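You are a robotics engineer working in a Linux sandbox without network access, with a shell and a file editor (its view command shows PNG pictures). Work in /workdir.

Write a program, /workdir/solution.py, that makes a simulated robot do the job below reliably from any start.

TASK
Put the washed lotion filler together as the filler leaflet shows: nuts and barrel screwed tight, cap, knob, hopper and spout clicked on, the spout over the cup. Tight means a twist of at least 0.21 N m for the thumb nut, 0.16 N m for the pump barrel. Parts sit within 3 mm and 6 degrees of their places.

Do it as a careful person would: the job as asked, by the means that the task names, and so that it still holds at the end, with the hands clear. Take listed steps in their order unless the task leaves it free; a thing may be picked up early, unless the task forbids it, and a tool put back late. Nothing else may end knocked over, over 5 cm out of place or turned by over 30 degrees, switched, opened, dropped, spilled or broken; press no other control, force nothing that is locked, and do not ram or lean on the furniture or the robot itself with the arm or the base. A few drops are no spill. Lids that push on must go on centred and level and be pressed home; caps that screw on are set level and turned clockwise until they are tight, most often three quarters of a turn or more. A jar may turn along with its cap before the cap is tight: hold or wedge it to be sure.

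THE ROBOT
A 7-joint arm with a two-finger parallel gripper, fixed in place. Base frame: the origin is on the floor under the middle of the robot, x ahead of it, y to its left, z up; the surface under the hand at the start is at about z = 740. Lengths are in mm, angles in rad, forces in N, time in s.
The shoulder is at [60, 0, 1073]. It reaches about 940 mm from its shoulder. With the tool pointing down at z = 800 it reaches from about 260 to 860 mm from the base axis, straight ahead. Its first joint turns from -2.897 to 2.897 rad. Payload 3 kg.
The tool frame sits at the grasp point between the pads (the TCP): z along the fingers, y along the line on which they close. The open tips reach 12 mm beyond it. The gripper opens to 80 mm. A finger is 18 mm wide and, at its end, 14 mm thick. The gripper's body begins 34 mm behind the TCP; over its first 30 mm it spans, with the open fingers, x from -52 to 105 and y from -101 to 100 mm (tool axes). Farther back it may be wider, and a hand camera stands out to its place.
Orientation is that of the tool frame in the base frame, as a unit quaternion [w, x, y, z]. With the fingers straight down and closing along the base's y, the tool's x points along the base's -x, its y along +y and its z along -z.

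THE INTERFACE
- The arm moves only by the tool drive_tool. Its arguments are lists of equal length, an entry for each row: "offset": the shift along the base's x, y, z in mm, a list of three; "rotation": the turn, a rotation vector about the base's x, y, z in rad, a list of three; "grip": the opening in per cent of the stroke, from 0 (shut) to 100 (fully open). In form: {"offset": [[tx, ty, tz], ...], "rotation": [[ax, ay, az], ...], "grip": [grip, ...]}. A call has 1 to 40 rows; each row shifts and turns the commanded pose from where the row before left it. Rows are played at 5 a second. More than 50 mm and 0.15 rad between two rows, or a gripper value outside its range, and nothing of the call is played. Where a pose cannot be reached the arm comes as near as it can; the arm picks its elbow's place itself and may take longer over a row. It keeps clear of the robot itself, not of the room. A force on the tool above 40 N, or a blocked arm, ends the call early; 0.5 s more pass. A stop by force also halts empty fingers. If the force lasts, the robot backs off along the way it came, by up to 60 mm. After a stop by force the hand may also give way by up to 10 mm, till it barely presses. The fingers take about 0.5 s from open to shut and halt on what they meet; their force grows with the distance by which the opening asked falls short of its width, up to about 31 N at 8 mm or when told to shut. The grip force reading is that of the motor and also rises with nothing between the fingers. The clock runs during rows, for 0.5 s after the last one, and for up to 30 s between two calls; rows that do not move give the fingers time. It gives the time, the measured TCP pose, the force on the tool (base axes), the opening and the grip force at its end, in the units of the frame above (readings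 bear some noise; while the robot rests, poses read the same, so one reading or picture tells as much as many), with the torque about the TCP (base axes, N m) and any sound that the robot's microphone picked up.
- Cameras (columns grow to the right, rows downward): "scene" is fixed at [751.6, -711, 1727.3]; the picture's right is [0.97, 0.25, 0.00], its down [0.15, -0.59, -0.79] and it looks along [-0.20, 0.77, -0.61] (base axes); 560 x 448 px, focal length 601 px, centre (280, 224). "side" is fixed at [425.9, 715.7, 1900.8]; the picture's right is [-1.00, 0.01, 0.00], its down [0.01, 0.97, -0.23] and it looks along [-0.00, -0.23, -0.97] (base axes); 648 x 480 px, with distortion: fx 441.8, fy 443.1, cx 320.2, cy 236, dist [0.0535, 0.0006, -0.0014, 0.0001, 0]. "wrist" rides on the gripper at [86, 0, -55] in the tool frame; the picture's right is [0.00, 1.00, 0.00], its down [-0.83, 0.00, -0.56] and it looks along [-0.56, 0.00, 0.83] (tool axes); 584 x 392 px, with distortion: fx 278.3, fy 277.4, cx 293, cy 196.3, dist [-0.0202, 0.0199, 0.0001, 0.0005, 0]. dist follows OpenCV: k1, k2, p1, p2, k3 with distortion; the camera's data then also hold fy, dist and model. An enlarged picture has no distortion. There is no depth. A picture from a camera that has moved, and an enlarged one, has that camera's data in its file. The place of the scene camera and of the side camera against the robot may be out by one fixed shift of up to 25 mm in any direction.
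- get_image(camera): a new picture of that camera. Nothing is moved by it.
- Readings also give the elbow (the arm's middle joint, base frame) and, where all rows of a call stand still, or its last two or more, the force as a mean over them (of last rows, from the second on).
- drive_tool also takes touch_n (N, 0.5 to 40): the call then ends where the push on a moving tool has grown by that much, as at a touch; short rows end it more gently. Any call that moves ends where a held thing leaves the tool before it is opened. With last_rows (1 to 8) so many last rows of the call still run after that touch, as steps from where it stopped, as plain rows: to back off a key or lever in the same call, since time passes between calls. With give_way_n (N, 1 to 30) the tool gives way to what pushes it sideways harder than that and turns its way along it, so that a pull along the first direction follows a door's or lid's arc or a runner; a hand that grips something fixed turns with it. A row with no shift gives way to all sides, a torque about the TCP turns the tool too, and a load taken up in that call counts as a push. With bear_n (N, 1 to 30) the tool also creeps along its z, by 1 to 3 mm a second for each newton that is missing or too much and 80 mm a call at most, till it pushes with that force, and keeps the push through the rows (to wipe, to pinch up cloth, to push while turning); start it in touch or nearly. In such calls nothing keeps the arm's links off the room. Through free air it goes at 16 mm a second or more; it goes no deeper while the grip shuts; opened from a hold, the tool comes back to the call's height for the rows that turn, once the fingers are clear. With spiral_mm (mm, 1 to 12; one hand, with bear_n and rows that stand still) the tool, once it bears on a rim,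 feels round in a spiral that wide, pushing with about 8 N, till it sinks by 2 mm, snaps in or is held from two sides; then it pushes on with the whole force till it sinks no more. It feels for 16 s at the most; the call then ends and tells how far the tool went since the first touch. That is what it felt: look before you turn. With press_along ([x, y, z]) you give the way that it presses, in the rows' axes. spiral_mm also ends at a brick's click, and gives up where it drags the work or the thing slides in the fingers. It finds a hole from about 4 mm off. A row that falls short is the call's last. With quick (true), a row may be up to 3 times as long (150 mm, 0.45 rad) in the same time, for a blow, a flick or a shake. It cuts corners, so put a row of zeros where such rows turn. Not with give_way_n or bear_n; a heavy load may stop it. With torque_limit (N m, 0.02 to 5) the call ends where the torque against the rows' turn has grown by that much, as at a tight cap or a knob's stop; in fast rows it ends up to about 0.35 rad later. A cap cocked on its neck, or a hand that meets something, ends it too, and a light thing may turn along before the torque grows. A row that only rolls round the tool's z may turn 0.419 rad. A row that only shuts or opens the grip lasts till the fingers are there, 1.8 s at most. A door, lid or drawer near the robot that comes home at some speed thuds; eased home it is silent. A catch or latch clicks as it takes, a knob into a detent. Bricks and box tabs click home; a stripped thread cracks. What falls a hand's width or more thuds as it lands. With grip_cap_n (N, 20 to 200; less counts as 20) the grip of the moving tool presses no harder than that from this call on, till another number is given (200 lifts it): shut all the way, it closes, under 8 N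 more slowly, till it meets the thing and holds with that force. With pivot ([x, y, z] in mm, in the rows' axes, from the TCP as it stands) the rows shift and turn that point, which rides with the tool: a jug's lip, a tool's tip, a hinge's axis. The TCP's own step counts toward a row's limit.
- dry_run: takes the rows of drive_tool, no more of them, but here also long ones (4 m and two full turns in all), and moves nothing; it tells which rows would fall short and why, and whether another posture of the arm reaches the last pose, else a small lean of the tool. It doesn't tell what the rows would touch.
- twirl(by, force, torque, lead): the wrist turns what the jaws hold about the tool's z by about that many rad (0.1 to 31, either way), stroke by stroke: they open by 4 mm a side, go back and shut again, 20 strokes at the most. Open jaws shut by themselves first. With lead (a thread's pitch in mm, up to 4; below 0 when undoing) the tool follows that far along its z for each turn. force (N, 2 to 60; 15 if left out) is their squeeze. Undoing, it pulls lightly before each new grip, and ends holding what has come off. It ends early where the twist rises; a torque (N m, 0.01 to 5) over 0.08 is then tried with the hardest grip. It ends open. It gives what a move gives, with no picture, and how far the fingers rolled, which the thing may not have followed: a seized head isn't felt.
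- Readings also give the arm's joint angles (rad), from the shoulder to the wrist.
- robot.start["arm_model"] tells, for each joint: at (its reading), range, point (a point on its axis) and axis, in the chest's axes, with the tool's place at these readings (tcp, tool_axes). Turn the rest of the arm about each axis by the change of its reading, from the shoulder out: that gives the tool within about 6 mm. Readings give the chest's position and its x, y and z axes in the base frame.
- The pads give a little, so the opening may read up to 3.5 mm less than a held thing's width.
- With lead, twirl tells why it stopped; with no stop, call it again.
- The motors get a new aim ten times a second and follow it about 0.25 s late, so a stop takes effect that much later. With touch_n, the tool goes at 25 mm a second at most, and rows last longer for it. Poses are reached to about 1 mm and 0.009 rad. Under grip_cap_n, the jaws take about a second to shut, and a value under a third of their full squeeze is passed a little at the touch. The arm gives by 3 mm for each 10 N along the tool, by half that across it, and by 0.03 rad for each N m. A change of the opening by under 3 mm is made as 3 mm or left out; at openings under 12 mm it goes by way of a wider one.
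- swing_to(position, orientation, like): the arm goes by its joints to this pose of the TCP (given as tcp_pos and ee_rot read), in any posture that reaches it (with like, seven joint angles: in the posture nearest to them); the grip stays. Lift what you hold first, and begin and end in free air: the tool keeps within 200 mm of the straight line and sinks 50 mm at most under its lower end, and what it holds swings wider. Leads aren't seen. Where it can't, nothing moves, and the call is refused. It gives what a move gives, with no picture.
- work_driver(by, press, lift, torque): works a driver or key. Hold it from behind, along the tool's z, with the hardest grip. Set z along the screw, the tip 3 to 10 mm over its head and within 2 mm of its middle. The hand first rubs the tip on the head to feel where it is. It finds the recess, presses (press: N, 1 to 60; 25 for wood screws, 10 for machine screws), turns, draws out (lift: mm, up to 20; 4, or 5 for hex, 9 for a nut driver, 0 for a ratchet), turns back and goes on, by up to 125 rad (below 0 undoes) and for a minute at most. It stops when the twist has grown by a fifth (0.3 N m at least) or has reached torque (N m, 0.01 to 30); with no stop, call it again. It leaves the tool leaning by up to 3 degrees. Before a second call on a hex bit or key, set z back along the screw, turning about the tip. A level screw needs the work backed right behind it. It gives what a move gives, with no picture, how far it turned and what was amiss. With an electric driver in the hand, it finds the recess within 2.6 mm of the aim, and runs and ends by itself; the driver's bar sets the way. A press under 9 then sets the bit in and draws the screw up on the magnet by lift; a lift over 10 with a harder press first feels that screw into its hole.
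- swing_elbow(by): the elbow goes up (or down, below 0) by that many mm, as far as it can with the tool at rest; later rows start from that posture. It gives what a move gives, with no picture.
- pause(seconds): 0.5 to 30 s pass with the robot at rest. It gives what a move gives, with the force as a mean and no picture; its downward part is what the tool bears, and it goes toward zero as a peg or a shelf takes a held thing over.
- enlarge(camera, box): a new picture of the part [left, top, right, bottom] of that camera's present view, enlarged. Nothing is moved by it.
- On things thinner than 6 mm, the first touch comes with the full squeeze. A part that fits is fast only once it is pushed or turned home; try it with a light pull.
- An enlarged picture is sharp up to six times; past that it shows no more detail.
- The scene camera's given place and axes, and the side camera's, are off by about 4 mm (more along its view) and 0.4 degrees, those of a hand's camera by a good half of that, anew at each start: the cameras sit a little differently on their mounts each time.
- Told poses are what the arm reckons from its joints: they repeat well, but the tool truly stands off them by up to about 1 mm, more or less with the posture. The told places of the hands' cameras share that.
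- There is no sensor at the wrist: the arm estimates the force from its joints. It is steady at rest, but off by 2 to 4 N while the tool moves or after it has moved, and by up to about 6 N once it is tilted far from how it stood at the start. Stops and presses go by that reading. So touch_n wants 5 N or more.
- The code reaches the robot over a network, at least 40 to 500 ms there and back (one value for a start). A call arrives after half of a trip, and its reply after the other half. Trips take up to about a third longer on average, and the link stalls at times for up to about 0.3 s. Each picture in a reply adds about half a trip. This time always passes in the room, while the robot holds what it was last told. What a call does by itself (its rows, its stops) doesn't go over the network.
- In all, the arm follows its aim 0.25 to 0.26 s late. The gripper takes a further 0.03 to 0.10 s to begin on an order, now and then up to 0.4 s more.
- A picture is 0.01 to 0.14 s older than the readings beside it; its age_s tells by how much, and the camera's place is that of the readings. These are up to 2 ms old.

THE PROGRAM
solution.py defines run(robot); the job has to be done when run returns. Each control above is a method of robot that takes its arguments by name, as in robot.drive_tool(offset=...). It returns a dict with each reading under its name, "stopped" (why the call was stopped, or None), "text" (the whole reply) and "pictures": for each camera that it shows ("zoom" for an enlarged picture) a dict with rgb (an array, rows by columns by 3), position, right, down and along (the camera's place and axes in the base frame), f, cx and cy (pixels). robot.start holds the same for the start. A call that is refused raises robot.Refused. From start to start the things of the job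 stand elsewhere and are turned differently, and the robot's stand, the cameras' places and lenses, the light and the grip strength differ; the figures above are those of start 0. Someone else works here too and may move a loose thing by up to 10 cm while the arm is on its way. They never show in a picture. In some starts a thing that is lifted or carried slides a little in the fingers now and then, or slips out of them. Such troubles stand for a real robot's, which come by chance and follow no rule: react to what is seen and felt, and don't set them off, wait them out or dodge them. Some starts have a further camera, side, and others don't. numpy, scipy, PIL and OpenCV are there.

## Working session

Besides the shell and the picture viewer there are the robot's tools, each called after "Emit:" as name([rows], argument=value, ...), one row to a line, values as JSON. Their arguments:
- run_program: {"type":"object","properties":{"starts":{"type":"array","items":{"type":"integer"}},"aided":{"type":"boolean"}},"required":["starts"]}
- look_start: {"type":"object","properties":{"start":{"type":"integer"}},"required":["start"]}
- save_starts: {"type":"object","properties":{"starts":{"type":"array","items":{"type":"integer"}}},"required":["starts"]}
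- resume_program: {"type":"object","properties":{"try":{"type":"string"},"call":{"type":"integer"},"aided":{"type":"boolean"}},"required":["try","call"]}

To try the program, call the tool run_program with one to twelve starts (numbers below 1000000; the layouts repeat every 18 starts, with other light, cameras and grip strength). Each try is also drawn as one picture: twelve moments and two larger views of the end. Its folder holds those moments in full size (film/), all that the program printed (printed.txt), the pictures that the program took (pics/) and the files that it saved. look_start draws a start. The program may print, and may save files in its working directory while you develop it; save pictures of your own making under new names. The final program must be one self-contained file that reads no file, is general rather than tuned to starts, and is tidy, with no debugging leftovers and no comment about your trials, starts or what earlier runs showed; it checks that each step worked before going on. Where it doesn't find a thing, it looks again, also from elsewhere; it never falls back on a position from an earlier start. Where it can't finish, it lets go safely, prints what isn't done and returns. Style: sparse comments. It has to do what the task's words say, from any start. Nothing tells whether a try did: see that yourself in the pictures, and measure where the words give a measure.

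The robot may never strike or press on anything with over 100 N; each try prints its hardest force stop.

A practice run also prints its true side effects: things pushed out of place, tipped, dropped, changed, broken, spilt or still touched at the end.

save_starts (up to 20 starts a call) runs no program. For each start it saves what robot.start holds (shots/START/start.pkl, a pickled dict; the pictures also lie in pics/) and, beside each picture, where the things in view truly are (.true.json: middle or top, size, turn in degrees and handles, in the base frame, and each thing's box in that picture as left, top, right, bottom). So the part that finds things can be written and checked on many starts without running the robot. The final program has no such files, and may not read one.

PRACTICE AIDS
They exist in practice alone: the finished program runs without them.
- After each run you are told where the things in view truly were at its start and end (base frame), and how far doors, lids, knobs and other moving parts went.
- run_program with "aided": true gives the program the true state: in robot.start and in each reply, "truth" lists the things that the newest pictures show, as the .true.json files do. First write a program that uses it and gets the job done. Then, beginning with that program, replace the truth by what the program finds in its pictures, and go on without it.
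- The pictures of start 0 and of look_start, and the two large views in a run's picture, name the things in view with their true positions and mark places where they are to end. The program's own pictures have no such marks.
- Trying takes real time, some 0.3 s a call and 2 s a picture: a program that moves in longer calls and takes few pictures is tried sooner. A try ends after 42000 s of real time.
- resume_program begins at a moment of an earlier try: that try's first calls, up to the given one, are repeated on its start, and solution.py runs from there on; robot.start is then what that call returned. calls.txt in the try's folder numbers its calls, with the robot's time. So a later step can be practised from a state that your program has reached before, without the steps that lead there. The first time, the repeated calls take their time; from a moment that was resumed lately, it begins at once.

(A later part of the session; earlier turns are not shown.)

```bash
cd /workdir && wc -l src/*; cat src/70_work.py
```

```text
   106 src/00_head.py
   155 src/10_shape.py
   141 src/20_parts.py
   211 src/30_fit.py
   132 src/35_find.py
   247 src/40_arm.py
   245 src/50_scene.py
   377 src/60_plan.py
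   480 src/70_work.py
   210 src/80_job.py
  2304 total
# ---------------------------------------------------------------- handling

PARTS = ("base", "tray 1", "tray 2", "cover", "gasket", "block", "lid", "knob", "hopper", "barrel", "piston", "cap",
         "valve 1", "valve 2", "nut 1", "nut 2", "spout", "collar", "cup")
AROUND = np.vstack([np.eye(3), -np.eye(3)])


class Worker:
    def __init__(self, robot):
        self.arm, self.scene = Arm(robot), Scene()
        self.planner = Planner(self.arm, self.scene)
        self.held = self.grasp = self.grip = self.origin = None

    @property
    def load(self):
        return (shape_of(self.held), self.grip) if self.held else None

    # ------------------------------------------------------------ moving

    def holding(self):
        if self.held and self.arm.opening < self.grasp.hold.width - 5:
            self.scene.last[self.held], self.held = self.arm.tool @ self.grip, None
        return bool(self.held)

    def check_grip(self):
        name = self.held
        if name and not self.holding():
            raise Failed(f"the {name} slipped out of the fingers")

    def move(self, path, speed=160.0, **options):
        stopped = len(path) and self.arm.follow(path, speed, **options)
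        self.check_grip()
        if stopped:
            raise Failed(f"the arm stopped on its way: {stopped}")

    def travel(self, goal, opening=None):
        """Up, across and gently down. The fingers open or shut only on the way across."""
        arm = self.arm
        opening = arm.asked if opening is None else opening
        self.planner.shunned.append(goal)
        up, over, down = self.planner.route(goal, max(opening, arm.opening), self.load)
        self.move(up, rest=0)
        arm.asked = opening
        self.move(over)
        self.move(down, 25.0, touch_n=15)
        if 3 < np.linalg.norm(arm.miss(goal)[0]) < 10:
            arm.aim = pose(arm.tool[:3, 3], arm.aim[:3, :3])
            self.move([goal], 25.0, touch_n=15)
        shift, turn = arm.miss(goal)
        log('travel', goal[:3, 3], 'tops', over[[0, -1], 2, 3].round(), 'miss', np.linalg.norm([shift, turn], axis=1) * [1, 100], 'astray', round(arm.astray))  #dev
        if np.linalg.norm(shift) > 6 or np.linalg.norm(turn) > 0.05:
            raise Failed("the arm did not get where it was to go")
        self.planner.shunned.pop()

    def stand_clear(self):
        """Raise the empty hand well above the parts, and bring the elbow back up."""
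        arm = self.arm
        azimuth = bearing(arm.tool[:3, 3])
        self.travel(pose(heading(azimuth) * 560 + EZ * (TABLE + 340), fingers_down(azimuth)))
        posture = arm.chain.solve(arm.tool[None])[0][0]
        if np.abs(posture - arm.joints).max() > 0.15:
            arm.call("swing_to", position=arm.reading["tcp_pos"], orientation=arm.reading["ee_rot"], like=posture.tolist())

    # ------------------------------------------------------------ looking

    def picture(self, points, margin=8.0):
        view = self.arm.picture((points[:, None] + margin * AROUND).reshape(-1, 3))
        view.loads = [self.load] if self.held else []
        return view

    def station(self, azimuth):
        self.travel(pose(heading(azimuth) * 660 + EZ * (TABLE + 360), fingers_down(azimuth + np.pi / 2, -0.6)), 80)

    def calibrate(self):
        arm = self.arm
        for azimuth, enough in ((0.4, 0.88), (0.0, 0.8), (0.8, 0.65)):
            self.station(azimuth)
            views = []
            for opening in (80, 55, 30):
                arm.grip(opening)
                views.append(arm.picture(apply(arm.tool, pad_shape(opening + 16).edges[:, None, :3] + 8 * AROUND).reshape(-1, 3)))
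            score = calibrate(arm.mount, views)
            log('calibrated', (inv(arm.told) @ arm.mount)[:3, 3], f'{score:.2f}')  #dev
            if score > enough:
                return
            arm.mount[:] = arm.told
        raise Failed("the camera does not see the finger pads")

    def survey(self, shift=0.0):
        """Look over the whole table from above; tells where each loose part may be that is not where it was."""
        scene, views = self.scene, []
        azimuths = np.radians(np.linspace(-45, 100, 12) + shift)
        for azimuth in azimuths[::1 if bearing(self.arm.tool[:3, 3]) < azimuths.mean() else -1]:
            self.station(azimuth)
            views.append(self.arm.picture(box=np.tile(self.arm.lens.size, 2) * [0.175, 0.175, 0.825, 0.825]))
        if scene.built and scene.follow_base(views) < 0.5:
            apart = Scene()
            apart.find(["base"], views)
            scene.move_base(apart.places.get("base", scene.places["base"]))
        stray = []
        for name in PARTS:
            if name not in scene.places:
                stray.append(name)
            elif name not in scene.built and not (name == "base" and scene.built):
                fit = scene.locate(name, scene.places[name], views)
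                scene.places[name] = fit.T
                stray += [name] * int(fit.score < 0.65)
                log('  tray', show(fit.T), f'{fit.score:.2f}') if 'tray' in name else 0  #dev
        leads = scene.find(stray, views)
        if "rack" in scene.places:
            scene.follow_trays()
        log('survey: stray', stray if len(stray) < 9 else len(stray), 'missing', [n for n in stray if n not in scene.places], *[f'{n} {show(scene.places[n])}' for n in stray if n in scene.places and len(stray) < 9])  #dev
        return leads

    def look_round(self, name):
        """Views of a part from up to three sides, with the fingers higher than it could stand."""
        points, views = self.scene.cloud([name]), []
        foot = np.r_[points[:, :2].mean(axis=0), points[:, 2].min()]
        tall = min(np.ptp(shape_of(name).skin, axis=0).max(), 135)
        for yaws in np.split(bearing(foot) - self.arm.chain.range[6].mean() + np.linspace(-2.3, 2.3, 12), 3):
            tools = [backed(pose(foot, fingers_down(yaw, lean)), tall + back)
                     for back in (45, 100, 160) for lean in (0, 0.3, -0.3) for yaw in yaws]
            merit = self.planner.merits(tools, 80, [name], watch=points[::7], need=12) * np.repeat([1, 0.7, 0.5], 12)
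            if merit.any():
                self.travel(tools[int(np.argmax(merit))], 80)
                views.append(self.picture(points, 60 if name in STRIPS else 25))
        return views

    def examine(self, name, leads):
        """Find out from close by at which of the leads a part is and how it lies; gives the views that show it."""
        scene, best, shown, tried = self.scene, Fit(None, 0.58, 0.0), [], [np.zeros(3)]
        for T in leads:
            middle = apply(T, shape_of(name).middle)
            if best.score < 0.72 and len(tried) < 6 and np.linalg.norm(np.array(tried) - middle, axis=1).min() > 10:
                tried.append(middle)
                scene.places[name] = T
                scene.last.setdefault(name, T)
                views = self.look_round(name)
                fit = scene.identify(name, T, views)
                log('  examine', name, T[:3, 3], len(views), 'views:', show(fit.T), f'score {fit.score:.2f} seen {fit.seen:.2f}'); record('fit', name, fit.T, views); tell(kind_of(name))  #dev
                if fit.score > best.score:
                    best, shown = fit, views
        scene.places.pop(name, None)
        if shown:
            scene.places[name] = best.T
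        return shown

    def sight(self, name, views):
        """Fit a loose part again from close by."""
        old = self.scene.places[name]
        fit = self.scene.locate(name, old, views, sag=1.5)
        T = fit.T
        if SYMMETRY[kind_of(name)] > 2 and T[:3, 2] @ old[:3, 2] > 0:
            T = pose(T[:3, 3], rot(swing(old[:3, 2], T[:3, 2])) @ old[:3, :3])
        log('  sight', name, show(T), 'moved', T[:3, 3] - old[:3, 3], f'score {fit.score:.2f} seen {fit.seen:.2f}'); record('fit', name, T, views)  #dev
        if judge(shape_of(name), T, views[-1:], self.scene.others(name, "rails")).score < 0.55:
            raise Failed(f"the {name} is not where it was")
        self.scene.places[name] = T
        change = inv(old) @ T
        return np.linalg.norm(change[:3, 3]) < 8 and np.linalg.norm(rotvec(change[:3, :3])) < 0.2

    def weigh_up(self):
        """Measure how the held part sits in the fingers, where it may have slid."""
        shape = shape_of(self.held)
        view = self.picture(apply(self.arm.tool @ self.grip, shape.skin), 12)
        view.loads, tool = [], view.tool

        def fit_from(slide, tip, slack):
            T = shifted(turned(tool @ self.grip, tool[:3, 1] * tip, tool[:3, 3]), -EZ * slide)
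            return fit_shape(shape, T, [view], slack, reach=(5, 3, 1.5, 0.8, 0.5), axes=tool[:3, :3], centre=tool[:3, 3])

        roll = 0.05 if self.held in ("spout", "cover") else 0.01
        fit = fit_from(0, 0, (2, 1, 1, roll, 0.04, roll))
        starts = itertools.product((0, 3, 6, 10, 15), (0, -0.12, 0.12, -0.3, 0.3) if fit.score < 0.8 else (0,))
        others = [fit_from(slide, tip, (3, 1, 3, 2 * roll, 0.1, 2 * roll)) for slide, tip in starts]
        fit = max([fit] + [other for other in others if other.score > fit.score + 0.035], key=lambda fit: fit.score)
        change = inv(tool) @ fit.T @ inv(self.grip)
        log('  in hand', self.held, change[:3, 3], rotvec(change[:3, :3]) * 100, f'score {fit.score:.2f} seen {fit.seen:.2f}'); record('hand', self.held, fit.T, [view])  #dev
        if fit.score < 0.45:
            raise Failed(f"the {self.held} does not sit in the fingers as it should")
        self.grip = inv(tool) @ fit.T

    def aim_at(self, site, spin):
        """Hold the part beside its seat so that the camera sees where it enters, and measure the target there."""
        arm, scene, target = self.arm, self.scene, site.target
        shape, T, wide = shape_of(target), scene.places[target], self.held in STRIPS
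        entries = apply(site.at(scene, site.rise), [(x, 0, 0) for x in ((-STUD_X, STUD_X) if wide else (0,))])
        radius = 14 if wide else min(shape_of(self.held).skin[:, 0].max(), 27) + 6
        tool = site.at(scene, site.rise) @ spin @ inv(self.grip)
        ways = [heading(bearing(tool[:3, 1]) + k * np.pi / 4) for k in range(8)]
        asides = [0 * EX] + [r * way for r in (38, 72, 110) + (150, 190) * wide for way in ways]
        offsets = np.array([d + z * EZ for d in asides for z in (20, 50)])
        merit = self.planner.merits([shifted(tool, d) for d in offsets], arm.opening, rises=(30, 60, 90, 120), load=self.load, need=8)
        for k in np.flatnonzero(merit):
            view = arm.preview(shifted(tool, offsets[k]))
            view.loads = [self.load]
            trace = Trace(view, shape, T, scene.others(target, *FIXTURES))
            near = np.linalg.norm(apply(T, trace.points)[:, None] - entries, axis=2) < radius + 6
            merit[k] = merit[k] ** 0.3 * (np.sqrt(trace.weight @ near).sum() + 0.01) / (1 + np.linalg.norm(offsets[k]) / 300)
            merit[k] *= min(0.1 + 3 * trace.weight.sum() / trace.total, 1) ** wide
        if not merit.any():
            raise Failed(f"there is no room to look at the {target}")
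        first = offsets[np.argmax(merit)]
        second = offsets[np.argmax(merit * np.minimum(np.linalg.norm(offsets - first, axis=1), 90))]
        views = []
        for offset in (first, second):
            self.travel(shifted(tool, offset))
            views.append(self.picture(entries, radius + 12))

        def measure():
            slack, others = (2, 2, 1, 0, 0, 0.01 * wide), scene.others(target, *FIXTURES)
            return fit_shape(shape, scene.places[target], views, slack, others, hop=2.5)

        fit = measure()
        if fit.score < 0.75:
            scene.follow_base(views)
            fit = measure()
        log('  target', target, first.round(), second.round(), 'moved', fit.T[:3, 3] - T[:3, 3], f'yaw {np.degrees(bearing(fit.T[:3, 0])):.2f} score {fit.score:.2f} seen {fit.seen:.2f}'); record('fit', target, fit.T, views)  #dev
        if fit.score < 0.58:
            raise Failed(f"the {target} is not where it was")
        scene.places[target] = fit.T

    # ------------------------------------------------------------ taking and leaving

    def take(self, name, grasp):
        """Grip a loose part; tells False if it lies so differently that the hold has to be chosen anew."""
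        arm, scene, hold = self.arm, self.scene, grasp.hold
        views, merit = [], self.planner.regrade(name, grasp)
        for back in (75, 34):
            near = backed(scene.places[name] @ grasp.spin @ hold.T, back)
            self.move([near], 25.0, touch_n=12) if views else self.travel(near, grasp.opening)
            views.append(self.picture(scene.cloud([name])))
            if not self.sight(name, views) or self.planner.regrade(name, grasp) < 0.35 * merit:
                log('!! replan', name, f'{merit:.2f} -> {self.planner.regrade(name, grasp):.2f}')  #dev
                self.move([backed(arm.aim, 75 - back)])
                return False
        T = scene.places[name] @ grasp.spin
        tool = T @ hold.T
        way = tool[:3, 2]
        arm.trim(backed(tool, 28), way, tool[:3, 1] if name in STRIPS else way)
        left = np.clip(arm.miss(tool)[0] @ way, 24, 32)
        touched = arm.lower(np.clip(28, left - 1, left + 0.5), 10, way)
        if np.linalg.norm(arm.miss(tool)[0]) > (3 if touched else 4.5):
            trouble = f"the fingers met something beside the {name}"
            arm.unload()
        else:
            arm.grip(0)
            off = apply(inv(arm.tool), tool[:3, 3])
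            log('  gripped', name, arm.opening, arm.reading['grasp_force'], 'off', off, arm.force)  #dev
            if -4.5 < arm.opening - hold.width < 1.3:
                self.held, self.grasp, self.grip = name, grasp, shifted(inv(hold.T), off * [1, 0, 1])
                self.origin = scene.places.pop(name) @ grasp.spin, grasp
                return True
            trouble = f"the fingers shut to {arm.opening:.0f} mm on the {name}"
            arm.grip(grasp.opening)
        self.planner.shunned += [tool, turned(tool, way * np.pi)]
        self.move([backed(tool, 75)], 60.0)
        raise Failed(trouble)

    def let_go(self):
        arm = self.arm
        arm.unload()
        self.scene.places[self.held] = arm.tool @ self.grip
        self.held = None
        arm.grip(self.grasp.opening)
        self.move([backed(arm.aim, 75)], 60.0)

    def put_back(self):
        """Put the held part down by feel, the same side up as it was taken: at a free spot, or else where it was."""
        with contextlib.suppress(Failed):
            self.weigh_up()
        place, self.grasp = self.origin
        tool, skin = place @ inv(self.grip), apply(place, shape_of(self.held).skin)
        foot = np.r_[skin[:, :2].mean(axis=0), skin[:, 2].min()]
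        spots = self.scene.free_spots(self.held, np.linalg.norm((skin - foot)[:, :2], axis=1).max() + 8)
        tools = [shifted(turned(tool, EZ * k * np.pi / 6, foot), spot - foot + EZ * 10) for spot in spots for k in range(12)]
        merit = self.planner.merits(tools, self.grasp.opening, rises=(40,), backs=(35, 75), load=self.load, need=6)
        tool = tools[int(np.argmax(merit))] if merit.any() else tool
        self.travel(shifted(tool, EZ * 35))
        self.arm.trim(shifted(tool, EZ * 25))
        self.put_down_here()

    def put_down_here(self):
        self.arm.lower(apply(self.arm.tool @ self.grip, shape_of(self.held).skin)[:, 2].min() - TABLE + 3, 7, step=2.5)
        self.let_go()

    def sink(self, site, spin, allowed):
        """Lower the held part into a site by feel; tells whether it got there, but for the gap allowed."""
        arm = self.arm

        def gap():
            self.check_grip()
            return (arm.tool @ self.grip)[2, 3] - site.at(self.scene, site.rest)[2, 3]

        tool = site.at(self.scene, site.rise + 4) @ spin @ inv(self.grip)
        arm.trim(tool, idle=unit(tool[:3, 1] * [1, 1, 0]) if self.held in STRIPS else EZ)
        for attempt, touch in enumerate((7, 12, 12, 12, 12)):
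            before = gap()
            # A spiral would drag the base along by a strip that has already come free.
            if attempt > 1 and site.target and not (self.held in STRIPS and arm.wriggle()):
                arm.rows([], rest=3, bear_n=9, spiral_mm=3)
                arm.aim = arm.tool
            if not arm.lower(gap() - 4 * (not site.fall), touch, step=2.5 if self.held == "cover" else 5) and not site.fall:
                arm.lower(gap() + 3, touch, step=1.5)
            log(f'  sink gap {gap():.2f}', 'off', (arm.tool @ self.grip)[:2, 3] - site.at(self.scene)[:2, 3], arm.force)  #dev
            if gap() < (allowed if attempt else 1.6):
                return True
            if attempt > 1 and gap() > before - 3:
                break
        arm.unload()
        self.move([shifted(arm.aim, EZ * (site.rise - site.rest - gap() + 15))], 40.0)
        return False

    def set_down(self, site, grasp):
        """Bring the held part to rest in a site, still in the fingers."""
        for allowed in (1.6, 1.6, np.clip(site.rise - site.rest - 4, 1.6, 6)):
            self.weigh_up()
            if site.target:
                self.aim_at(site, grasp.spin)
            self.travel(site.at(self.scene, site.rise + 20) @ grasp.spin @ inv(self.grip))
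            self.weigh_up()
            if self.sink(site, grasp.spin, allowed):
                self.grasp = grasp
                return
        raise Failed(f"the {self.held} does not go in")

    def drag(self, name, closer):
        """Pull a strip by one end, either closer or into the open; tells whether that could be tried."""
        arm, T = self.arm, self.scene.places[name]
        end = -np.sign(T[:3, 0] @ T[:3, 3])
        shift = unit(T[:3, 0] * [1, 1, 0]) * end * 70 if closer else self.scene.way_out(name) * 35
        options = [(hold, spin) for along in (60, -60, 85, -85, 100, -100) for hold in top_holds(name, along)
                   for spin in spins_of(name, T) if (spin @ hold.T)[0, 3] * end > 0 or not closer]
        merit, opened = self.planner.rate([T @ spin @ hold.T for hold, spin in options], [hold.openings for hold, _ in options],
                                          [name], backs=(35, 75))
        best = np.argmax(merit * [hold.merit for hold, _ in options])
        if merit[best] and self.take(name, Grasp(*options[best], opened[best])):
            self.move([shifted(arm.aim, EZ * 14)], 20.0)
            self.move([shifted(arm.aim, shift)], 25.0, touch_n=14)
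            arm.lower(17, 7, step=1.5)
            self.let_go()
        return bool(merit[best])

    def slide(self, name):
        """Draw a strip into the open with the shut fingertips on its back; tells whether that could be tried."""
        arm, T, skin = self.arm, self.scene.places[name], self.scene.cloud([name])
        shift, tools = self.scene.way_out(name) * 30, []
        for along in (0, 30, -30, 60, -60):
            spot = (skin.mean(axis=0) + along * T[:3, 0])[:2]
            top = skin[np.linalg.norm(skin[:, :2] - spot, axis=1) < 18, 2].max()
            tools += [pose([*spot, top + 12], fingers_down(bearing(T[:3, 0]) + k * np.pi / 4)) for k in range(8)]
        merit = np.repeat([1, 0.7, 0.7, 0.4, 0.4], 8)
        for share in (0, 1):
            merit *= self.planner.merits([shifted(tool, shift * share) for tool in tools], 0, [name], backs=(25, 50))
        if merit.any():
            self.travel(backed(tools[int(np.argmax(merit))], 40), 0)
            arm.lower(55, 6, step=2.0)
            arm.rows([shift / 40] * 40, bear_n=7)
            arm.aim = arm.tool
            self.move([backed(arm.tool, 50)], 60.0)
            self.examine(name, [shifted(T, shift)])
        return merit.any()

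    # ------------------------------------------------------------ fastening

    def press(self, most):
        """Push down bit by bit until a snap is heard or that force is reached."""
        arm = self.arm
        clicks = arm.clicks
        arm.rows([], rest=3)
        start, top, force = arm.force, arm.tool[2, 3], np.zeros(3)
        inward = -unit(arm.tool[:3, 3] * [1, 1, 0])
        for _ in range(24):
            if arm.clicks > clicks or force[2] > most or top - arm.tool[2, 3] > 4:
                break
            stopped = arm.rows([-1.2 * EZ + 0.28 * force * [1, 1, 0] + 0.36 * inward * (force[2] > 1.5)], rest=2)
            force = arm.force - start
            if stopped:
                break
        log(f'  pressed {top - arm.tool[2, 3]:.1f}', force, 'snap' * (arm.clicks > clicks))  #dev
        arm.unload()

    def push_home(self, name, seat, height, opening):
        """Press a part down with the fingertips, if there is room for that."""
        arm, place = self.arm, seat.at(self.scene)
        point, yaws = apply(place, EZ * height), bearing(place[:3, 0]) + np.arange(48) * np.pi / 24
        tools = [pose(point - R @ [9 * np.sign(lean), 0, 12], R) for lean in (0, -0.7, 0.7, -0.85, 0.85, -1, 1)
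                 for R in (fingers_down(yaw, lean) for yaw in yaws)]
        own = apply(place, shape_of(name).skin)
        own = own[own[:, 2] > point[2] + 8]
        tools = [shifted(tool, EZ * 4) for tool in tools if HAND_BOXES.distance(apply(inv(tool), own)) > 4
                 and finger_boxes(opening).distance(apply(inv(tool), own)) > 0.7]
        merit = self.planner.merits(tools, opening, [name], seat.target, rises=(8,), backs=(30, 60))
        if not merit.any():
            return
        if name == "spout":
            # Fingers that stand askew to the tube swivel it.
            merit *= 1e-4 + (np.array(tools)[:, :3, 1] @ place[:3, 0]) ** 26
        tool = tools[int(np.argmax(merit))]
        self.travel(backed(tool, 60), opening)
        self.move([shifted(tool, EZ * 6)], 25.0, touch_n=12)
        arm.trim(shifted(tool, EZ * 2))
        clicks = arm.clicks
        arm.lower(10, 6, step=1.5)
        log(f'  tips touch {arm.tool[2, 3] - tool[2, 3] + 4:.1f}', tool[:3, 2])  #dev
        if arm.clicks == clicks:
            self.press(32)
        arm.unload()
        self.move([shifted(arm.aim, EZ * 5), backed(shifted(arm.aim, EZ * 5), 60)], 60.0)
        if arm.clicks == clicks:
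            self.planner.shunned.append(tool)

    def press_flat(self, name, height):
        """Work a strip down its studs with the shut fingertips on its middle, which is that high."""
        arm, place = self.arm, self.scene.places[name]
        tools = [pose(apply(place, EZ * (height + 16)), fingers_down(bearing(place[:3, 0]) + k * np.pi / 4)) for k in range(8)]
        merit = self.planner.merits(tools, 0, [name], backs=(30, 60))
        if not merit.any():
            raise Failed(f"there is no room to press the {name} down")
        tool = shifted(tools[int(np.argmax(merit))], -4 * EZ)
        self.travel(backed(tool, 45), 0)
        for touch in (7, 12, 12, 12):
            arm.lower(arm.tool[2, 3] - tool[2, 3] + 3, touch, step=2.5)
            log(f'  flat gap {arm.tool[2, 3] - tool[2, 3]:.1f}', arm.force)  #dev
            flat = arm.tool[2, 3] - tool[2, 3] < 2
            if flat:
                break
            arm.wriggle()
        arm.unload()
        self.move([backed(tool, 60)], 60.0)
        if not flat:
            raise Failed(f"the {name} does not lie flat")

    def screw(self, name, seat, pitch, torque, turns=None):
        """Turn a part in strokes, within the widest sector that has room, until it is tight or by so many turns.

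        Tells how high it should then stand over its seat.
        """
        arm, hold = self.arm, holds(kind_of(name))[0]
        opening, bottom = hold.width + 16, seat.at(self.scene)[:3, 3]
        height = self.scene.places[name][2, 3] - bottom[2]
        centre = bottom + EZ * (height + hold.T[2, 3])
        yaws = bearing(bottom) - arm.chain.range[6].mean() - np.arange(-2.4, 2.41, 0.1)
        tools = [pose(centre, fingers_down(yaw)) for yaw in yaws]
        free = self.planner.merits(tools, opening + 4, [name], seat.target, rises=(-height,), backs=(40,)) > 0.25
        runs = [list(run) for good, run in itertools.groupby(range(len(yaws)), free.__getitem__) if good]
        sector = max(runs, key=len, default=[])
        if len(sector) < 7:
            raise Failed(f"there is no room to turn the {name}")
        spare = max(len(sector) - 19, 2) // 2
        first, stroke = tools[sector[spare]], yaws[sector[spare]] - yaws[sector[-1 - spare]]
        log('  sector', len(sector), 'stroke', round(stroke, 2))  #dev
        self.travel(backed(first, 45), opening)
        arm.trim(backed(first, 28))
        if arm.lower(28, 10):
            raise Failed(f"the fingers met something beside the {name}")
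        done = 0.0
        while done < (turns or seat.rest / pitch + 2.5):
            q0 = arm.joints[6]  #dev
            stopped = arm.call("twirl", by=stroke, force=15, torque=torque, lead=pitch)
            done += float(arm.reading.get("fingers rolled", 0.0)) / (2 * np.pi)
            log(f'  twirl rolled {done * 2 * np.pi:.1f} dq7 {arm.joints[6] - q0:.2f}', arm.tool[:3, 3] - centre, arm.reading.get('strokes'))  #dev
            if stopped:
                break
            arm.asked = opening
            self.move([shifted(first, -EZ * min(done * pitch, height + 0.5))])
        arm.asked, tight = opening, "twist" in (stopped or "")
        if tight:
            # The twist is only roughly felt, so a last slow stroke goes well past it.
            self.move([shifted(first, EZ * (arm.tool[2, 3] - first[2, 3]))])
            arm.grip(0)
            arm.rows(np.zeros((24, 3)), [-EZ * min(stroke, 0.9) / 24] * 24, torque_limit=1.9 * torque)
            log(f'  nipped {rotvec(first[:3, :3] @ arm.tool[:3, :3].T)[2]:.2f}', arm.reading['ft_torque'], arm.reading['grasp_force'])  #dev
            arm.grip(opening)
        self.move([backed(arm.tool, 75)], 60.0)
        if tight:
            return 0.0
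        if stopped or not turns:
            raise Failed(f"the {name} did not come tight: {stopped}")
        return max(height - done * pitch, 0.0)
```

```bash
cd /workdir && cat src/80_job.py
```

```text
# ---------------------------------------------------------------- the job

class Step:
    """A step of the leaflet.

    A thread is its pitch, the twist to reach and, for a part that is only started, the number of turns.
    A push is the height and the opening to press at.
    """

    def __init__(self, name, target, offset, rise, rest=0.0, fall=False, thread=None, push=None, click=False):
        self.name, self.thread, self.push, self.click = name, thread, push, click
        self.seat = Site(pose(offset), target, rise, rest, fall, press=bool(push) and not fall)
        self.loose = rest if thread else 0.0


STEPS = [
    Step("block", "base", (0, ROW_Y, PLATE), 65),
    Step("valve 1", "block", (-PORT_X, 0, 12), 16),
    Step("valve 2", "block", (PORT_X, 0, 12), 16),
    Step("gasket", "base", (0, ROW_Y, 39), 37, 7, fall=True),
    Step("cover", "base", (0, ROW_Y, 43.1), 33, 1.5, fall=True),
    # Both nuts are on their threads before either is run down, as turning can shake a free cover up its studs.
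    Step("nut 1", "base", (-STUD_X, ROW_Y, 53.4), 22, 7.2, thread=(1.25, 0.3, 0.1)),
    Step("nut 2", "base", (STUD_X, ROW_Y, 53.4), 22, 7.2, thread=(1.25, 0.3)),
    Step("nut 1", "base", (-STUD_X, ROW_Y, 53.4), 22, 7.2, thread=(1.25, 0.3)),
    Step("barrel", "cover", (0, 0, 10.4), 12.5, 6, thread=(3.0, 0.25)),
    Step("piston", "barrel", (0, 0, 11.6), 84),
    Step("cap", "piston", (0, 0, 71), 64, 16, fall=True, push=(18, 16), click=True),
    Step("collar", "piston", (0, 0, 89), 46),
    Step("knob", "piston", (0, 0, 120.8), 14.5, 1.2, push=(27, 0), click=True),
    Step("cup", "base", (*RING, PLATE), 6),
    Step("spout", "cover", (PORT_X, 0, 10.4), 16.5, 1.3, push=(33, 12), click=True),
    Step("hopper", "cover", (-PORT_X, 0, 10.4), 12.5, 1.3, push=(110, 44), click=True),
    Step("lid", "hopper", (0, 0, 103), 7.5, push=(30, 0)),
]
# Each new survey looks from places that are shifted by so many degrees.
SHIFTS = (0, 6, -6, 3, -3, 0, 5, -5, 2)


class Job(Worker):
    clicks_due = 0

    def get_ready(self):
        self.calibrate()
        for shift in SHIFTS[:3]:
            self.survey(shift)
            missing = [name for name in PARTS if name not in self.scene.places]
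            if not missing:
                return self.scene.furnish()
        raise Failed(f"not to be seen: {', '.join(missing)}")

    def carry(self, name, first, site, last):
        """Take a part to a site and leave it in the fingers there; tells False if it has to be planned anew."""
        if not self.take(name, first):
            return False
        self.move([shifted(self.arm.aim, EZ * 35)], 40.0)
        self.set_down(site, last)
        return True

    def make_room(self, name, sites):
        """Put aside one loose part that is in the hand's way at one of the sites; tells whether there was one."""
        movable = [step.name for step in STEPS if step.name in self.scene.places and step.name not in self.scene.built]
        for site in sites:
            for other in self.planner.obstacles(name, site, [part for part in movable if part not in STRIPS]):
                merit, move = self.planner.next_move(other, None)
                if merit > 0.02:
                    if self.carry(other, *move):
                        self.let_go()
                    return True
        return False

    def bring(self, step):
        """Take the part to its seat, by way of other places where it needs a new hold."""
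        name, arm = step.name, self.arm
        for _ in range(9):
            if name not in self.scene.places:
                raise Failed(f"the {name} is not to be seen")
            if arm.astray > 15:
                self.stand_clear()
            merit, move = self.planner.next_move(name, step.seat)
            if merit < 0.04 and self.make_room(name, [Site(self.scene.places[name]), step.seat]):
                continue
            far = np.linalg.norm(self.scene.places[name][:2, 3]) > 780
            if name in STRIPS and merit < (0.08 if far else 0.02) and (self.drag(name, far) or not move and self.slide(name)):
                continue
            if not move:
                raise Failed(f"there is no hold on the {name}")
            if self.carry(name, *move):
                _, site, grasp = move
                if site is not step.seat:
                    self.let_go()
                    if site.to_go < np.inf:
                        self.examine(name, [shape_of(name).rested(self.scene.places[name], TRAY)])
                    continue
                if site.press and grasp.hold.can_press and (arm.clicks < self.clicks_due or not step.click):
                    self.press(27 if step.click else 12)
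                return self.let_go()
        raise Failed(f"the {name} cannot be brought to its seat")

    def confirm(self, step, height, views=None):
        """Count the part as built in if it is seen to sit at that height over its seat; tells whether it is."""
        name, scene, shape = step.name, self.scene, shape_of(step.name)
        views = views or [self.picture(apply(step.seat.at(scene, height), shape.skin))]
        droop, most = (0.05, 0.12) if name == "spout" else (0.04, (0.05, 0.022)) if name in STRIPS else (0.01, 0.08)
        for doubtful in (False, True):
            if doubtful:
                scene.follow_base(views)
            seat, others = step.seat.at(scene, height), scene.others(name, *FIXTURES)
            fit = fit_shape(shape, seat, views, (1, 1, 2, droop, droop, 0.03), others, centre=seat[:3, 3], hop=2.0 * doubtful)
            if name == "spout":
                fit.score = min(fit.score, judge(SHAPES["tube"], fit.T, views, others).score + 0.05)
            off = inv(seat) @ fit.T
            turn = rotvec(off[:3, :3])
            log('  confirm', name, off[:3, 3], np.degrees(turn), f'score {fit.score:.2f} seen {fit.seen:.2f}'); record('fit', name, fit.T, views); tell(kind_of(name))  #dev
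            miss = np.linalg.norm(off[:3, 3])
            if fit.score > 0.5 and miss < (3.5 if doubtful else 2.2) and np.linalg.norm(turn[:2] / most) < 1 and abs(turn[2]) < 0.065:
                scene.build_in(name, step.seat, height)
                scene.places[name][:2, 3] = fit.T[:2, 3]
                return True
        return False

    def click_home(self, step, pops):
        """Press the part until it clicks; after a pop, also the earlier ones that may have come loose."""
        for done in [step, step] + STEPS[:STEPS.index(step)][::-1]:
            if done.push and self.arm.clicks < self.clicks_due and (done is step or self.arm.pops > pops):
                self.push_home(done.name, done.seat, *done.push)

    def level_cover(self):
        """See that no end of the cover has ridden up its stud, or else press it down again."""
        step = next(step for step in STEPS if step.name == "cover")
        if not self.confirm(step, 0.0, self.look_round("cover")):
            self.press_flat("cover", 22.5)

    def install(self, step):
        name, scene, pops, height = step.name, self.scene, self.arm.pops, 0.0
        if name == "nut 2":
            self.level_cover()
        if name not in scene.built:
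            self.bring(step)
            if not self.confirm(step, step.loose):
                raise Failed(f"the {name} does not sit in its place")
        if step.thread:
            height = self.screw(name, step.seat, *step.thread)
            scene.build_in(name, step.seat, height)
        elif self.arm.clicks < self.clicks_due:
            self.click_home(step, pops)
        else:
            return
        if not self.confirm(step, height) or (step.click and self.arm.clicks < self.clicks_due):
            if step.click:
                del scene.built[name]
            raise Failed(f"the {name} is not home")

    def recover(self, step, shift):
        """Put down what is in the fingers, look the table over again, and see how the parts in doubt lie."""
        name, scene, shape = step.name, self.scene, shape_of(step.name)
        if name == "spout":
            scene.built.pop(name, None)
        self.arm.unload()
        if self.holding():
            self.put_back()
        self.stand_clear()
        leads = self.survey(shift)
        own = leads.pop(name, [scene.places.get(name)])
        for other, poses in leads.items():
            if other not in ("base", *FIXTURES):
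                self.examine(other, poses)
        if name == "nut 1":
            self.level_cover()
        if name not in scene.built:
            seat, last = step.seat.at(scene, step.loose), scene.last.get(name, *own[:1])
            seats = [seat] if np.linalg.norm((last - seat)[:2, 3]) < 100 else []
            views = self.examine(name, own[:1] + seats + own[1:3] + [shape.rested(last, scene.floor(last[:3, 3]))])
            if views and np.linalg.norm(apply(scene.places[name] - seat, [0 * EZ, shape.middle / 2]), axis=1).max() < 4:
                self.confirm(step, step.loose, views)

    def carry_out(self, step):
        self.clicks_due = self.arm.clicks + step.click
        for shift in (None, *SHIFTS):
            try:
                if shift is not None:
                    self.recover(step, shift)
                return self.install(step)
            except TROUBLES as why:
                print(f"{step.name}: {why}")
                if not isinstance(why, Failed): log('!! ERROR', traceback.format_exc())  #dev
                if ONCE: raise  #dev
        raise Failed(f"gave up on the {step.name}")

    def withdraw(self):
        """End with the fingers empty and clear of everything."""
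        self.arm.unload()
        for action in (self.put_back, self.put_down_here):
            with contextlib.suppress(*TROUBLES):
                if self.holding():
                    action()
        with contextlib.suppress(*TROUBLES):
            self.stand_clear()


def run(robot):
    job, left = Job(robot), list(STEPS)
    try:
        job.get_ready()
        while left:
            job.carry_out(left[0])
            left.pop(0)
    except TROUBLES as why:
        print(f"Stopped: {why}. Not done: {', '.join(dict.fromkeys(step.name for step in left))}.")
    job.withdraw()
```

```bash
cd /workdir && export OMP_NUM_THREADS=1; cat dev/track.py | head -40; python3 dev/track.py 081_start279 72 113; ls runs/081_start279/pics | sed -n 40,80p | tr '\n' ' '
```

```text
import sys,json,glob,re,numpy as np
from scipy.spatial.transform import Rotation
np.set_printoptions(precision=0,suppress=True,linewidth=200)
run=sys.argv[1]; a,b=int(sys.argv[2]),int(sys.argv[3])
def cam(j):
    T=np.eye(4); T[:3,:3]=Rotation.from_matrix(np.array([j['right'],j['down'],j['along']],float).T).as_matrix(); T[:3,3]=j['position']; return T
told=np.eye(4); told[:3,:3]=Rotation.from_matrix(np.array([[0,1,0],[-.83,0,-.56],[-.56,0,.83]]).T).as_matrix(); told[:3,3]=[86,0,-55]
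calls=[l.split() for l in open(f'runs/{run}/calls.txt')]
pics=sorted(glob.glob(f'runs/{run}/pics/*_zoom.json'),key=lambda f:int(f.split('/')[-1].split('_')[0]))
t0=0; line=''; k=0
for c in calls:
    n,t,name=int(c[0]),float(c[1]),c[3]
    if name=='enlarge':
        f=pics[k]; k+=1
        T=cam(json.load(open(f)))@np.linalg.inv(told)
        if a<=n<=b: print(line,f'| {n} {t:.0f}s pic{f.split("/")[-1][:-10]}',T[:3,3],(T[:3,2]*100))
        line=''
    else: line+=f'{name[0] if name!="drive_tool" else ""}{t-t0:.1f} '
    t0=t
1.9 1.6 1.6 2.0 1.9 2.2  | 78 181s pic098 [348. 759. 809.] [-29.  26. -92.]
3.0 3.9 2.0  | 82 190s pic103 [515. 350. 891.] [-32. -31. -90.]
1.4 3.2 2.2  | 86 197s pic107 [303. 565. 891.] [-32. -31. -90.]
2.6  | 88 200s pic110 [408. 458. 860.] [-32. -31. -90.]
1.9 2.6 1.5 6.6 4.2 1.3 1.7 2.3  | 97 222s pic120 [409. 459. 854.] [-31. -31. -90.]
2.7 3.2 2.2  | 101 231s pic125 [512. 350. 890.] [-29. -28. -92.]
1.3 3.3 2.0  | 105 238s pic130 [305. 567. 890.] [-29. -28. -92.]
3.4  | 107 241s pic132 [305. 568. 890.] [-29. -28. -92.]
3.8 2.3 1.7 4.1 5.1  | 113 259s pic139 [-182.  635. 1098.] [ 54.  15. -83.]
045_zoom.png 068_zoom.json 068_zoom.png 070_zoom.json 070_zoom.png 087_zoom.json 087_zoom.png 090_zoom.json 090_zoom.png 098_zoom.json 098_zoom.png 103_zoom.json 103_zoom.png 107_zoom.json 107_zoom.png 110_zoom.json 110_zoom.png 120_zoom.json 120_zoom.png 125_zoom.json 125_zoom.png 130_zoom.json 130_zoom.png 132_zoom.json 132_zoom.png 139_zoom.json 139_zoom.png 141_zoom.json 141_zoom.png 143_zoom.json 143_zoom.png 145_zoom.json 145_zoom.png 148_zoom.json 148_zoom.png 150_zoom.json 150_zoom.png 152_zoom.json 152_zoom.png 154_zoom.json 154_zoom.png 
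```

```bash
cd /workdir && cat src/40_arm.py; cat src/00_head.py
```

```text
# ---------------------------------------------------------------- the arm

FLIP = np.diag([-1.0, 1.0, -1.0])
# With the wrist nearer to the shoulder than this, the elbow may be at its stop.
FOLDED = 222.0


def camera_pose(picture):
    axes = np.array([picture["right"], picture["down"], picture["along"]], float).T
    return pose(picture["position"], Rotation.from_matrix(axes).as_matrix())


class Chain:
    """The arm's kinematics, for many poses at once."""

    def __init__(self, start):
        model = start["arm_model"]
        chest = pose(start["chest position"], np.array(start["chest axes"], float).T)
        self.at, self.range = np.array(model["at"]), np.array(model["range"])
        self.point = apply(chest, model["point"])
        self.axis = unit(model["axis"]) @ chest[:3, :3].T
        self.tool = chest @ pose(model["tcp"], Rotation.from_matrix(np.array(model["tool_axes"]).T).as_matrix())

    def forward(self, q):
        """Tool poses, and a point and the direction of each joint's axis."""
        R, p = np.tile(np.eye(3), (len(q), 1, 1)), np.zeros((len(q), 3))
        points, axes = [], []
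        for k in range(7):
            points.append(R @ self.point[k] + p)
            axes.append(R @ self.axis[k])
            R = R @ rot((q[:, k:k + 1] - self.at[k]) * self.axis[k])
            p = points[-1] - R @ self.point[k]
        T = np.tile(np.eye(4), (len(q), 1, 1))
        T[:, :3, :3], T[:, :3, 3] = R, p
        return T @ self.tool, np.stack(points, 1), np.stack(axes, 1)

    def azimuth(self, T):
        return np.arctan2(T[..., 1, 3] - self.point[0, 1], T[..., 0, 3] - self.point[0, 0])

    def span(self, tools):
        """From the shoulder to where the wrist meets the tool's axis."""
        return tools[..., :3, 3] - 207 * tools[..., :3, 2] - self.point[0]

    def stretch(self, tools):
        """How far the wrist is from the shoulder, at the least."""
        axis, span = tools[..., :3, 2], self.span(tools)
        return np.hypot(np.sum(span * axis, axis=-1), np.linalg.norm(np.cross(span, axis), axis=-1) - 88)

    def confine(self, tools, nearest, farthest):
        """Shift the tool poses level until the arm's stretch lies between these bounds."""
        for _ in range(4):
            tools[:, :2, 3] -= unit(tools[:, :2, 3]) * np.maximum(self.stretch(tools) - farthest, 0)[:, None]
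            tools[:, :2, 3] += unit(self.span(tools)[:, :2]) * np.maximum(nearest - self.stretch(tools), 0)[:, None]
        return tools

    def solve(self, goals):
        """Joint angles with the elbow up, and how far each posture is from its limits (< 0: no reach)."""
        azimuth = self.azimuth(goals)
        middle = self.range[6].mean()
        q = np.tile([0, 0.5, 0, 1.8, 0, 0.85, 0], (len(goals), 1))
        q[:, 0] = azimuth
        q[:, 6] = middle + wrap(azimuth - np.arctan2(-goals[:, 0, 1], goals[:, 1, 1]) - middle)
        low, high = self.range.T + [[0, 0, 0, 0.4, 0, 0, -1], [0, 0, 0, 0, 0, 0, 1]]
        for step in range(30):
            T, points, axes = self.forward(q)
            miss = np.c_[(goals[:, :3, 3] - T[:, :3, 3]) / 400, rotvec(goals[:, :3, :3] @ T[:, :3, :3].swapaxes(1, 2))]
            J = np.concatenate([np.cross(axes, T[:, None, :3, 3] - points) / 400, axes], 2).swapaxes(1, 2)
            back = J.swapaxes(1, 2) @ np.linalg.inv(J @ J.swapaxes(1, 2) + (3e-3 if step < 20 else 2e-4) * np.eye(6))
            wish = np.zeros_like(q)
            if step < 20:
                wish[:, 2], wish[:, 4] = -0.3 * q[:, 2], -0.06 * q[:, 4]
            dq = wish + (back @ (miss - (J @ wish[..., None])[..., 0])[..., None])[..., 0]
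            dq /= np.maximum(np.abs(dq).max(axis=1, keepdims=True) / 0.3, 1)
            q = np.clip(q + dq, low, high)
        room = np.minimum(q - self.range[:, 0], self.range[:, 1] - q)
        room[:, 3] = np.minimum(room[:, 3], q[:, 3] - 0.62)
        return q, np.where(np.linalg.norm(miss, axis=1) < 0.006, room.min(axis=1), -1.0)

    def links(self, q):
        """The wrist and forearm as capsules: two ends and a radius."""
        _, points, axes = self.forward(q)
        wrist, side, fore = points[:, 5], axes[:, 5], axes[:, 4]
        neck = points[:, 6] + axes[:, 6] * np.sum((wrist - points[:, 6]) * axes[:, 6], axis=1, keepdims=True)
        return [(wrist - 8 * side, wrist + 80 * side, 57), (wrist, neck, 54), (wrist, wrist - 384 * fore, 60),
                (wrist + 80 * side, wrist + 45 * side - 200 * fore, 50)]

    def angles(self, T, q):
        """Yaw, pitch and roll of the tool, the yaw unwound as the wrist joint is."""
        a = Rotation.from_matrix(T[:3, :3] @ FLIP).as_euler("ZYX")
        near = self.azimuth(T) - q[6]
        a[0] = near + wrap(a[0] - near)
        return a


class Arm:
    def __init__(self, robot):
        self.robot, self.reading = robot, robot.start
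        self.chain = Chain(robot.start)
        picture = robot.start["pictures"]["wrist"]
        self.told = inv(pose(robot.start["tcp_pos"], self.chain.tool[:3, :3])) @ camera_pose(picture)
        self.mount = self.told.copy()
        self.lens = View(picture, None, self.mount, 0.0)
        self.asked = min(float(self.reading["opening"]), 80.0)
        self.bias = np.zeros(3)
        self.aim = self.tool
        self.snaps = self.pops = 0

    @property
    def tool(self):
        w, x, y, z = self.reading["ee_rot"]
        return pose(self.bias + self.reading["tcp_pos"], Rotation.from_quat([x, y, z, w]).as_matrix())

    @property
    def joints(self):
        return np.array(self.reading["joint angles"], float)

    @property
    def opening(self):
        return float(self.reading["opening"])

    @property
    def force(self):
        return np.array(self.reading.get("mean force", self.reading["ft_force"]), float)

    @property
    def clicks(self):
        """How many parts were heard to snap on and not to pop off again."""
        return self.snaps - self.pops

    @property
    def astray(self):
        """How far the wrist and the forearm are from where the usual posture has them."""
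        links = self.chain.links(np.array([self.joints, self.chain.solve(self.tool[None])[0][0]]))
        return max(np.linalg.norm(ends[0] - ends[1]) for ends in links[3][:2])

    def call(self, name, **arguments):
        try:
            self.reading = getattr(self.robot, name)(**arguments)
        except self.robot.Refused as why:
            raise Failed(f"the robot refused {name}: {why}")
        heard = str(self.reading.get("heard"))
        self.snaps, self.pops = self.snaps + heard.count("snap"), self.pops + heard.count("pop")
        if name != "drive_tool":
            self.aim = self.tool
        return self.reading["stopped"] or ("out of reach" if "out of reach" in self.reading["text"] else None)

    def rows(self, shifts, turns=None, rest=0, **options):
        """Play rows of shifts and turns, then rest rows; tells why it stopped early, if it did."""
        shifts = np.reshape(np.asarray(shifts, float), (-1, 3))
        turns = np.zeros_like(shifts) if turns is None else np.asarray(turns, float)
        padded = [np.vstack([part, np.zeros((rest, 3))]) for part in (shifts, turns)]
        for k in range(0, len(padded[0]), 40):
            offset, rotation = (part[k:k + 40].tolist() for part in padded)
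            stopped = self.call("drive_tool", offset=offset, rotation=rotation, grip=[self.asked / 0.8] * len(offset), **options)
            if stopped:
                break
        self.reckon(shifts, turns, stopped)
        return stopped

    def reckon(self, shifts, turns, stopped):
        """Keep track of the commanded pose, from which the tool strays by its dead band and its give."""
        tool = self.tool
        if not stopped:
            for shift, turn in zip(shifts, turns):
                self.aim = shifted(turned(self.aim, turn), shift)
        elif "measured one" in stopped or "reach" in stopped or np.abs(turns).sum() > 1e-6 or not shifts.any():
            self.aim = tool
        else:
            way = unit(shifts.sum(axis=0))
            self.aim = shifted(self.aim, way * ((tool[:3, 3] - self.aim[:3, 3]) @ way))
        log('   lag', self.miss(self.aim)[0], self.miss(self.aim)[1] * 1000, 'after', shifts[-1:], turns[-1:] * 1000) if LAG else 0  #dev

    def follow(self, path, speed=200.0, rest=1, **options):
        """Move through tool poses, starting and ending gently."""
        poses = np.array([self.aim] + list(path))
        turn = rotvec(poses[1:, :3, :3] @ poses[:-1, :3, :3].swapaxes(1, 2))
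        shift = np.diff(poses[:, :3, 3], axis=0)
        cost = np.maximum(np.linalg.norm(shift, axis=1) / (speed / 5), np.linalg.norm(turn, axis=1) / 0.13) + 1e-6
        total = np.r_[0, np.cumsum(cost)]
        pace = np.ones(int(np.ceil(total[-1])) + 1 if total[-1] > 0.3 else 1)
        pace[[0, -1]] = 0.5
        marks = np.r_[0, np.cumsum(pace)] / pace.sum() * total[-1]
        k = np.clip(np.searchsorted(total, marks) - 1, 0, len(cost) - 1)
        share = ((marks - total[k]) / cost[k])[:, None]
        places, axes = poses[k, :3, 3] + share * shift[k], rot(share * turn[k]) @ poses[k, :3, :3]
        return self.rows(np.diff(places, axis=0), rotvec(axes[1:] @ axes[:-1].swapaxes(1, 2)), rest, **options)

    def miss(self, goal):
        tool = self.tool
        return goal[:3, 3] - tool[:3, 3], rotvec(goal[:3, :3] @ tool[:3, :3].T)

    def trim(self, goal, way=-EZ, idle=EZ):
        """Arrive along way and about the axis idle, so that the dead band leaves little error across them."""
        for _ in range(3):
            near = shifted(turned(goal, idle * 0.027), -way * 4)
            shift, turn = near[:3, 3] - self.aim[:3, 3], rotvec(near[:3, :3] @ self.aim[:3, :3].T)
            n = int(max(np.linalg.norm(shift) / 15, np.linalg.norm(turn) / 0.08)) + 1
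            self.rows([shift / n] * n + [way * 2] * 2, [turn / n] * n + [idle * -0.0135] * 2, rest=1)
            shift, turn = self.miss(goal)
            shift, turn = shift - way * (shift @ way), turn - idle * (turn @ idle)
            log('  trim', shift, turn * 1000)  #dev
            if np.linalg.norm(shift) < 0.55 and np.linalg.norm(turn) < 0.005:
                break
            self.aim = shifted(turned(self.aim, -0.5 * turn), -0.5 * shift)

    def lower(self, distance, touch, way=-EZ, step=5.0):
        """Go straight on; tells whether something was touched."""
        n = int(np.ceil(distance / step))
        return n > 0 and bool(self.rows([way * distance / n] * n, touch_n=touch))

    def wriggle(self):
        """Press down lightly and go round in two small circles; tells whether the tool sank."""
        top = self.tool[2, 3]
        path = [5 * np.sqrt(share * (1 - share)) * heading(4 * np.pi * share) for share in np.linspace(0, 1, 25)]
        self.rows([-1.5 * EZ] * 3 + list(np.diff(path, axis=0)), rest=2)
        log(f'  wriggle sank {top - self.tool[2, 3]:.1f}', self.force)  #dev
        return top - self.tool[2, 3] > 3

    def unload(self):
        """Take the commanded pose back to the tool, so that it presses on nothing."""
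        self.rows([-self.miss(self.aim)[0] / 2] * 2, rest=2)

    def grip(self, width):
        self.asked = float(np.clip(width, 0, 80))
        self.rows([], rest=4)

    def preview(self, tool):
        """The geometry of the view that the wrist camera would have at a tool pose."""
        view = copy.copy(self.lens)
        view.tool, view.mount, view.opening = tool, self.mount, self.opening
        return view

    def picture(self, points=None, box=None):
        """An enlarged wrist picture that holds the given points. Its camera data also true up the tool's place."""
        if box is None:
            frame = self.lens.size
            pixels = np.clip(self.preview(self.tool).project(points), 0, frame)
            low, high = pixels.min(axis=0), pixels.max(axis=0)
            size = frame * np.clip(((high - low + 12) / frame).max(), 0.17, 1.0)
            low = np.clip((low + high - size) / 2, 0, frame - size)
            box = np.r_[low, low + size]
        picture = self.robot.enlarge(camera="wrist", box=[int(b) for b in box])["pictures"]["zoom"]
        view = View(picture, camera_pose(picture) @ inv(self.told), self.mount, self.opening)
        keep_view(view, picture)  #dev
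        drift = view.tool[:3, 3] - self.tool[:3, 3]
        self.bias, self.aim = self.bias + drift, shifted(self.aim, drift)
        return view
"""Assemble the hand lotion filler in the order of its leaflet.

Every part is found by fitting its known shape to pictures of the wrist camera, gripped where
a model of the hand and arm has room, measured again in the fingers, and set down by feel.
"""
import contextlib
import copy
import functools
import itertools

import cv2
import numpy as np
from scipy.spatial import ConvexHull, cKDTree
from scipy.spatial.transform import Rotation

TABLE = 740.0
TRAY = TABLE + 5.0
EX, EY, EZ = np.eye(3)


class Failed(Exception):
    """A step did not work out."""


# Fits and plans that have nothing to go on end in one of the other errors.
TROUBLES = (Failed, ValueError, LookupError, ArithmeticError)


# ---------------------------------------------------------------- geometry

def unit(v):
    v = np.asarray(v, float)
    return v / np.maximum(np.linalg.norm(v, axis=-1, keepdims=True), 1e-12)


def rot(v):
    return Rotation.from_rotvec(np.asarray(v, float)).as_matrix()


def rotvec(R):
    return Rotation.from_matrix(R).as_rotvec()


def pose(p=(0, 0, 0), R=np.eye(3)):
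    T = np.eye(4)
    T[:3, :3], T[:3, 3] = R, p
    return T


def inv(T):
    return pose(-T[:3, :3].T @ T[:3, 3], T[:3, :3].T)


def apply(T, points):
    return np.asarray(points, float) @ T[:3, :3].T + T[:3, 3]


def shifted(T, d):
    return pose(T[:3, 3] + d, T[:3, :3])


def backed(tool, distance):
    return shifted(tool, -distance * tool[:3, 2])


def turned(T, w, about=None):
    """T turned by the rotation vector w about a point (its own origin by default)."""
    c = T[:3, 3] if about is None else np.asarray(about, float)
    R = rot(w)
    return pose(c + R @ (T[:3, 3] - c), R @ T[:3, :3])


def heading(angle):
    return np.array([np.cos(angle), np.sin(angle), 0.0])


def bearing(v):
    return float(np.arctan2(v[1], v[0]))


def wrap(angle):
    return (angle + np.pi) % (2 * np.pi) - np.pi


def angle_between(a, b):
    return float(np.arctan2(np.linalg.norm(np.cross(a, b)), np.dot(a, b)))


def tilt_of(T):
    return angle_between(T[:3, 2], EZ)


def swing(a, b):
    """The shortest rotation vector that takes direction a to direction b."""
    return unit(np.cross(a, b)) * angle_between(a, b)


def across(axis):
    u = unit(np.cross(axis, EX if abs(axis[0]) < 0.9 else EY))
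    return u, np.cross(axis, u)


def fingers_down(yaw, lean=0.0):
    """Tool axes with the camera looking towards yaw; lean > 0 swings the fingertips that way."""
    return rot(EZ * yaw) @ rot(-EY * lean) @ np.diag([-1.0, 1.0, -1.0])
```

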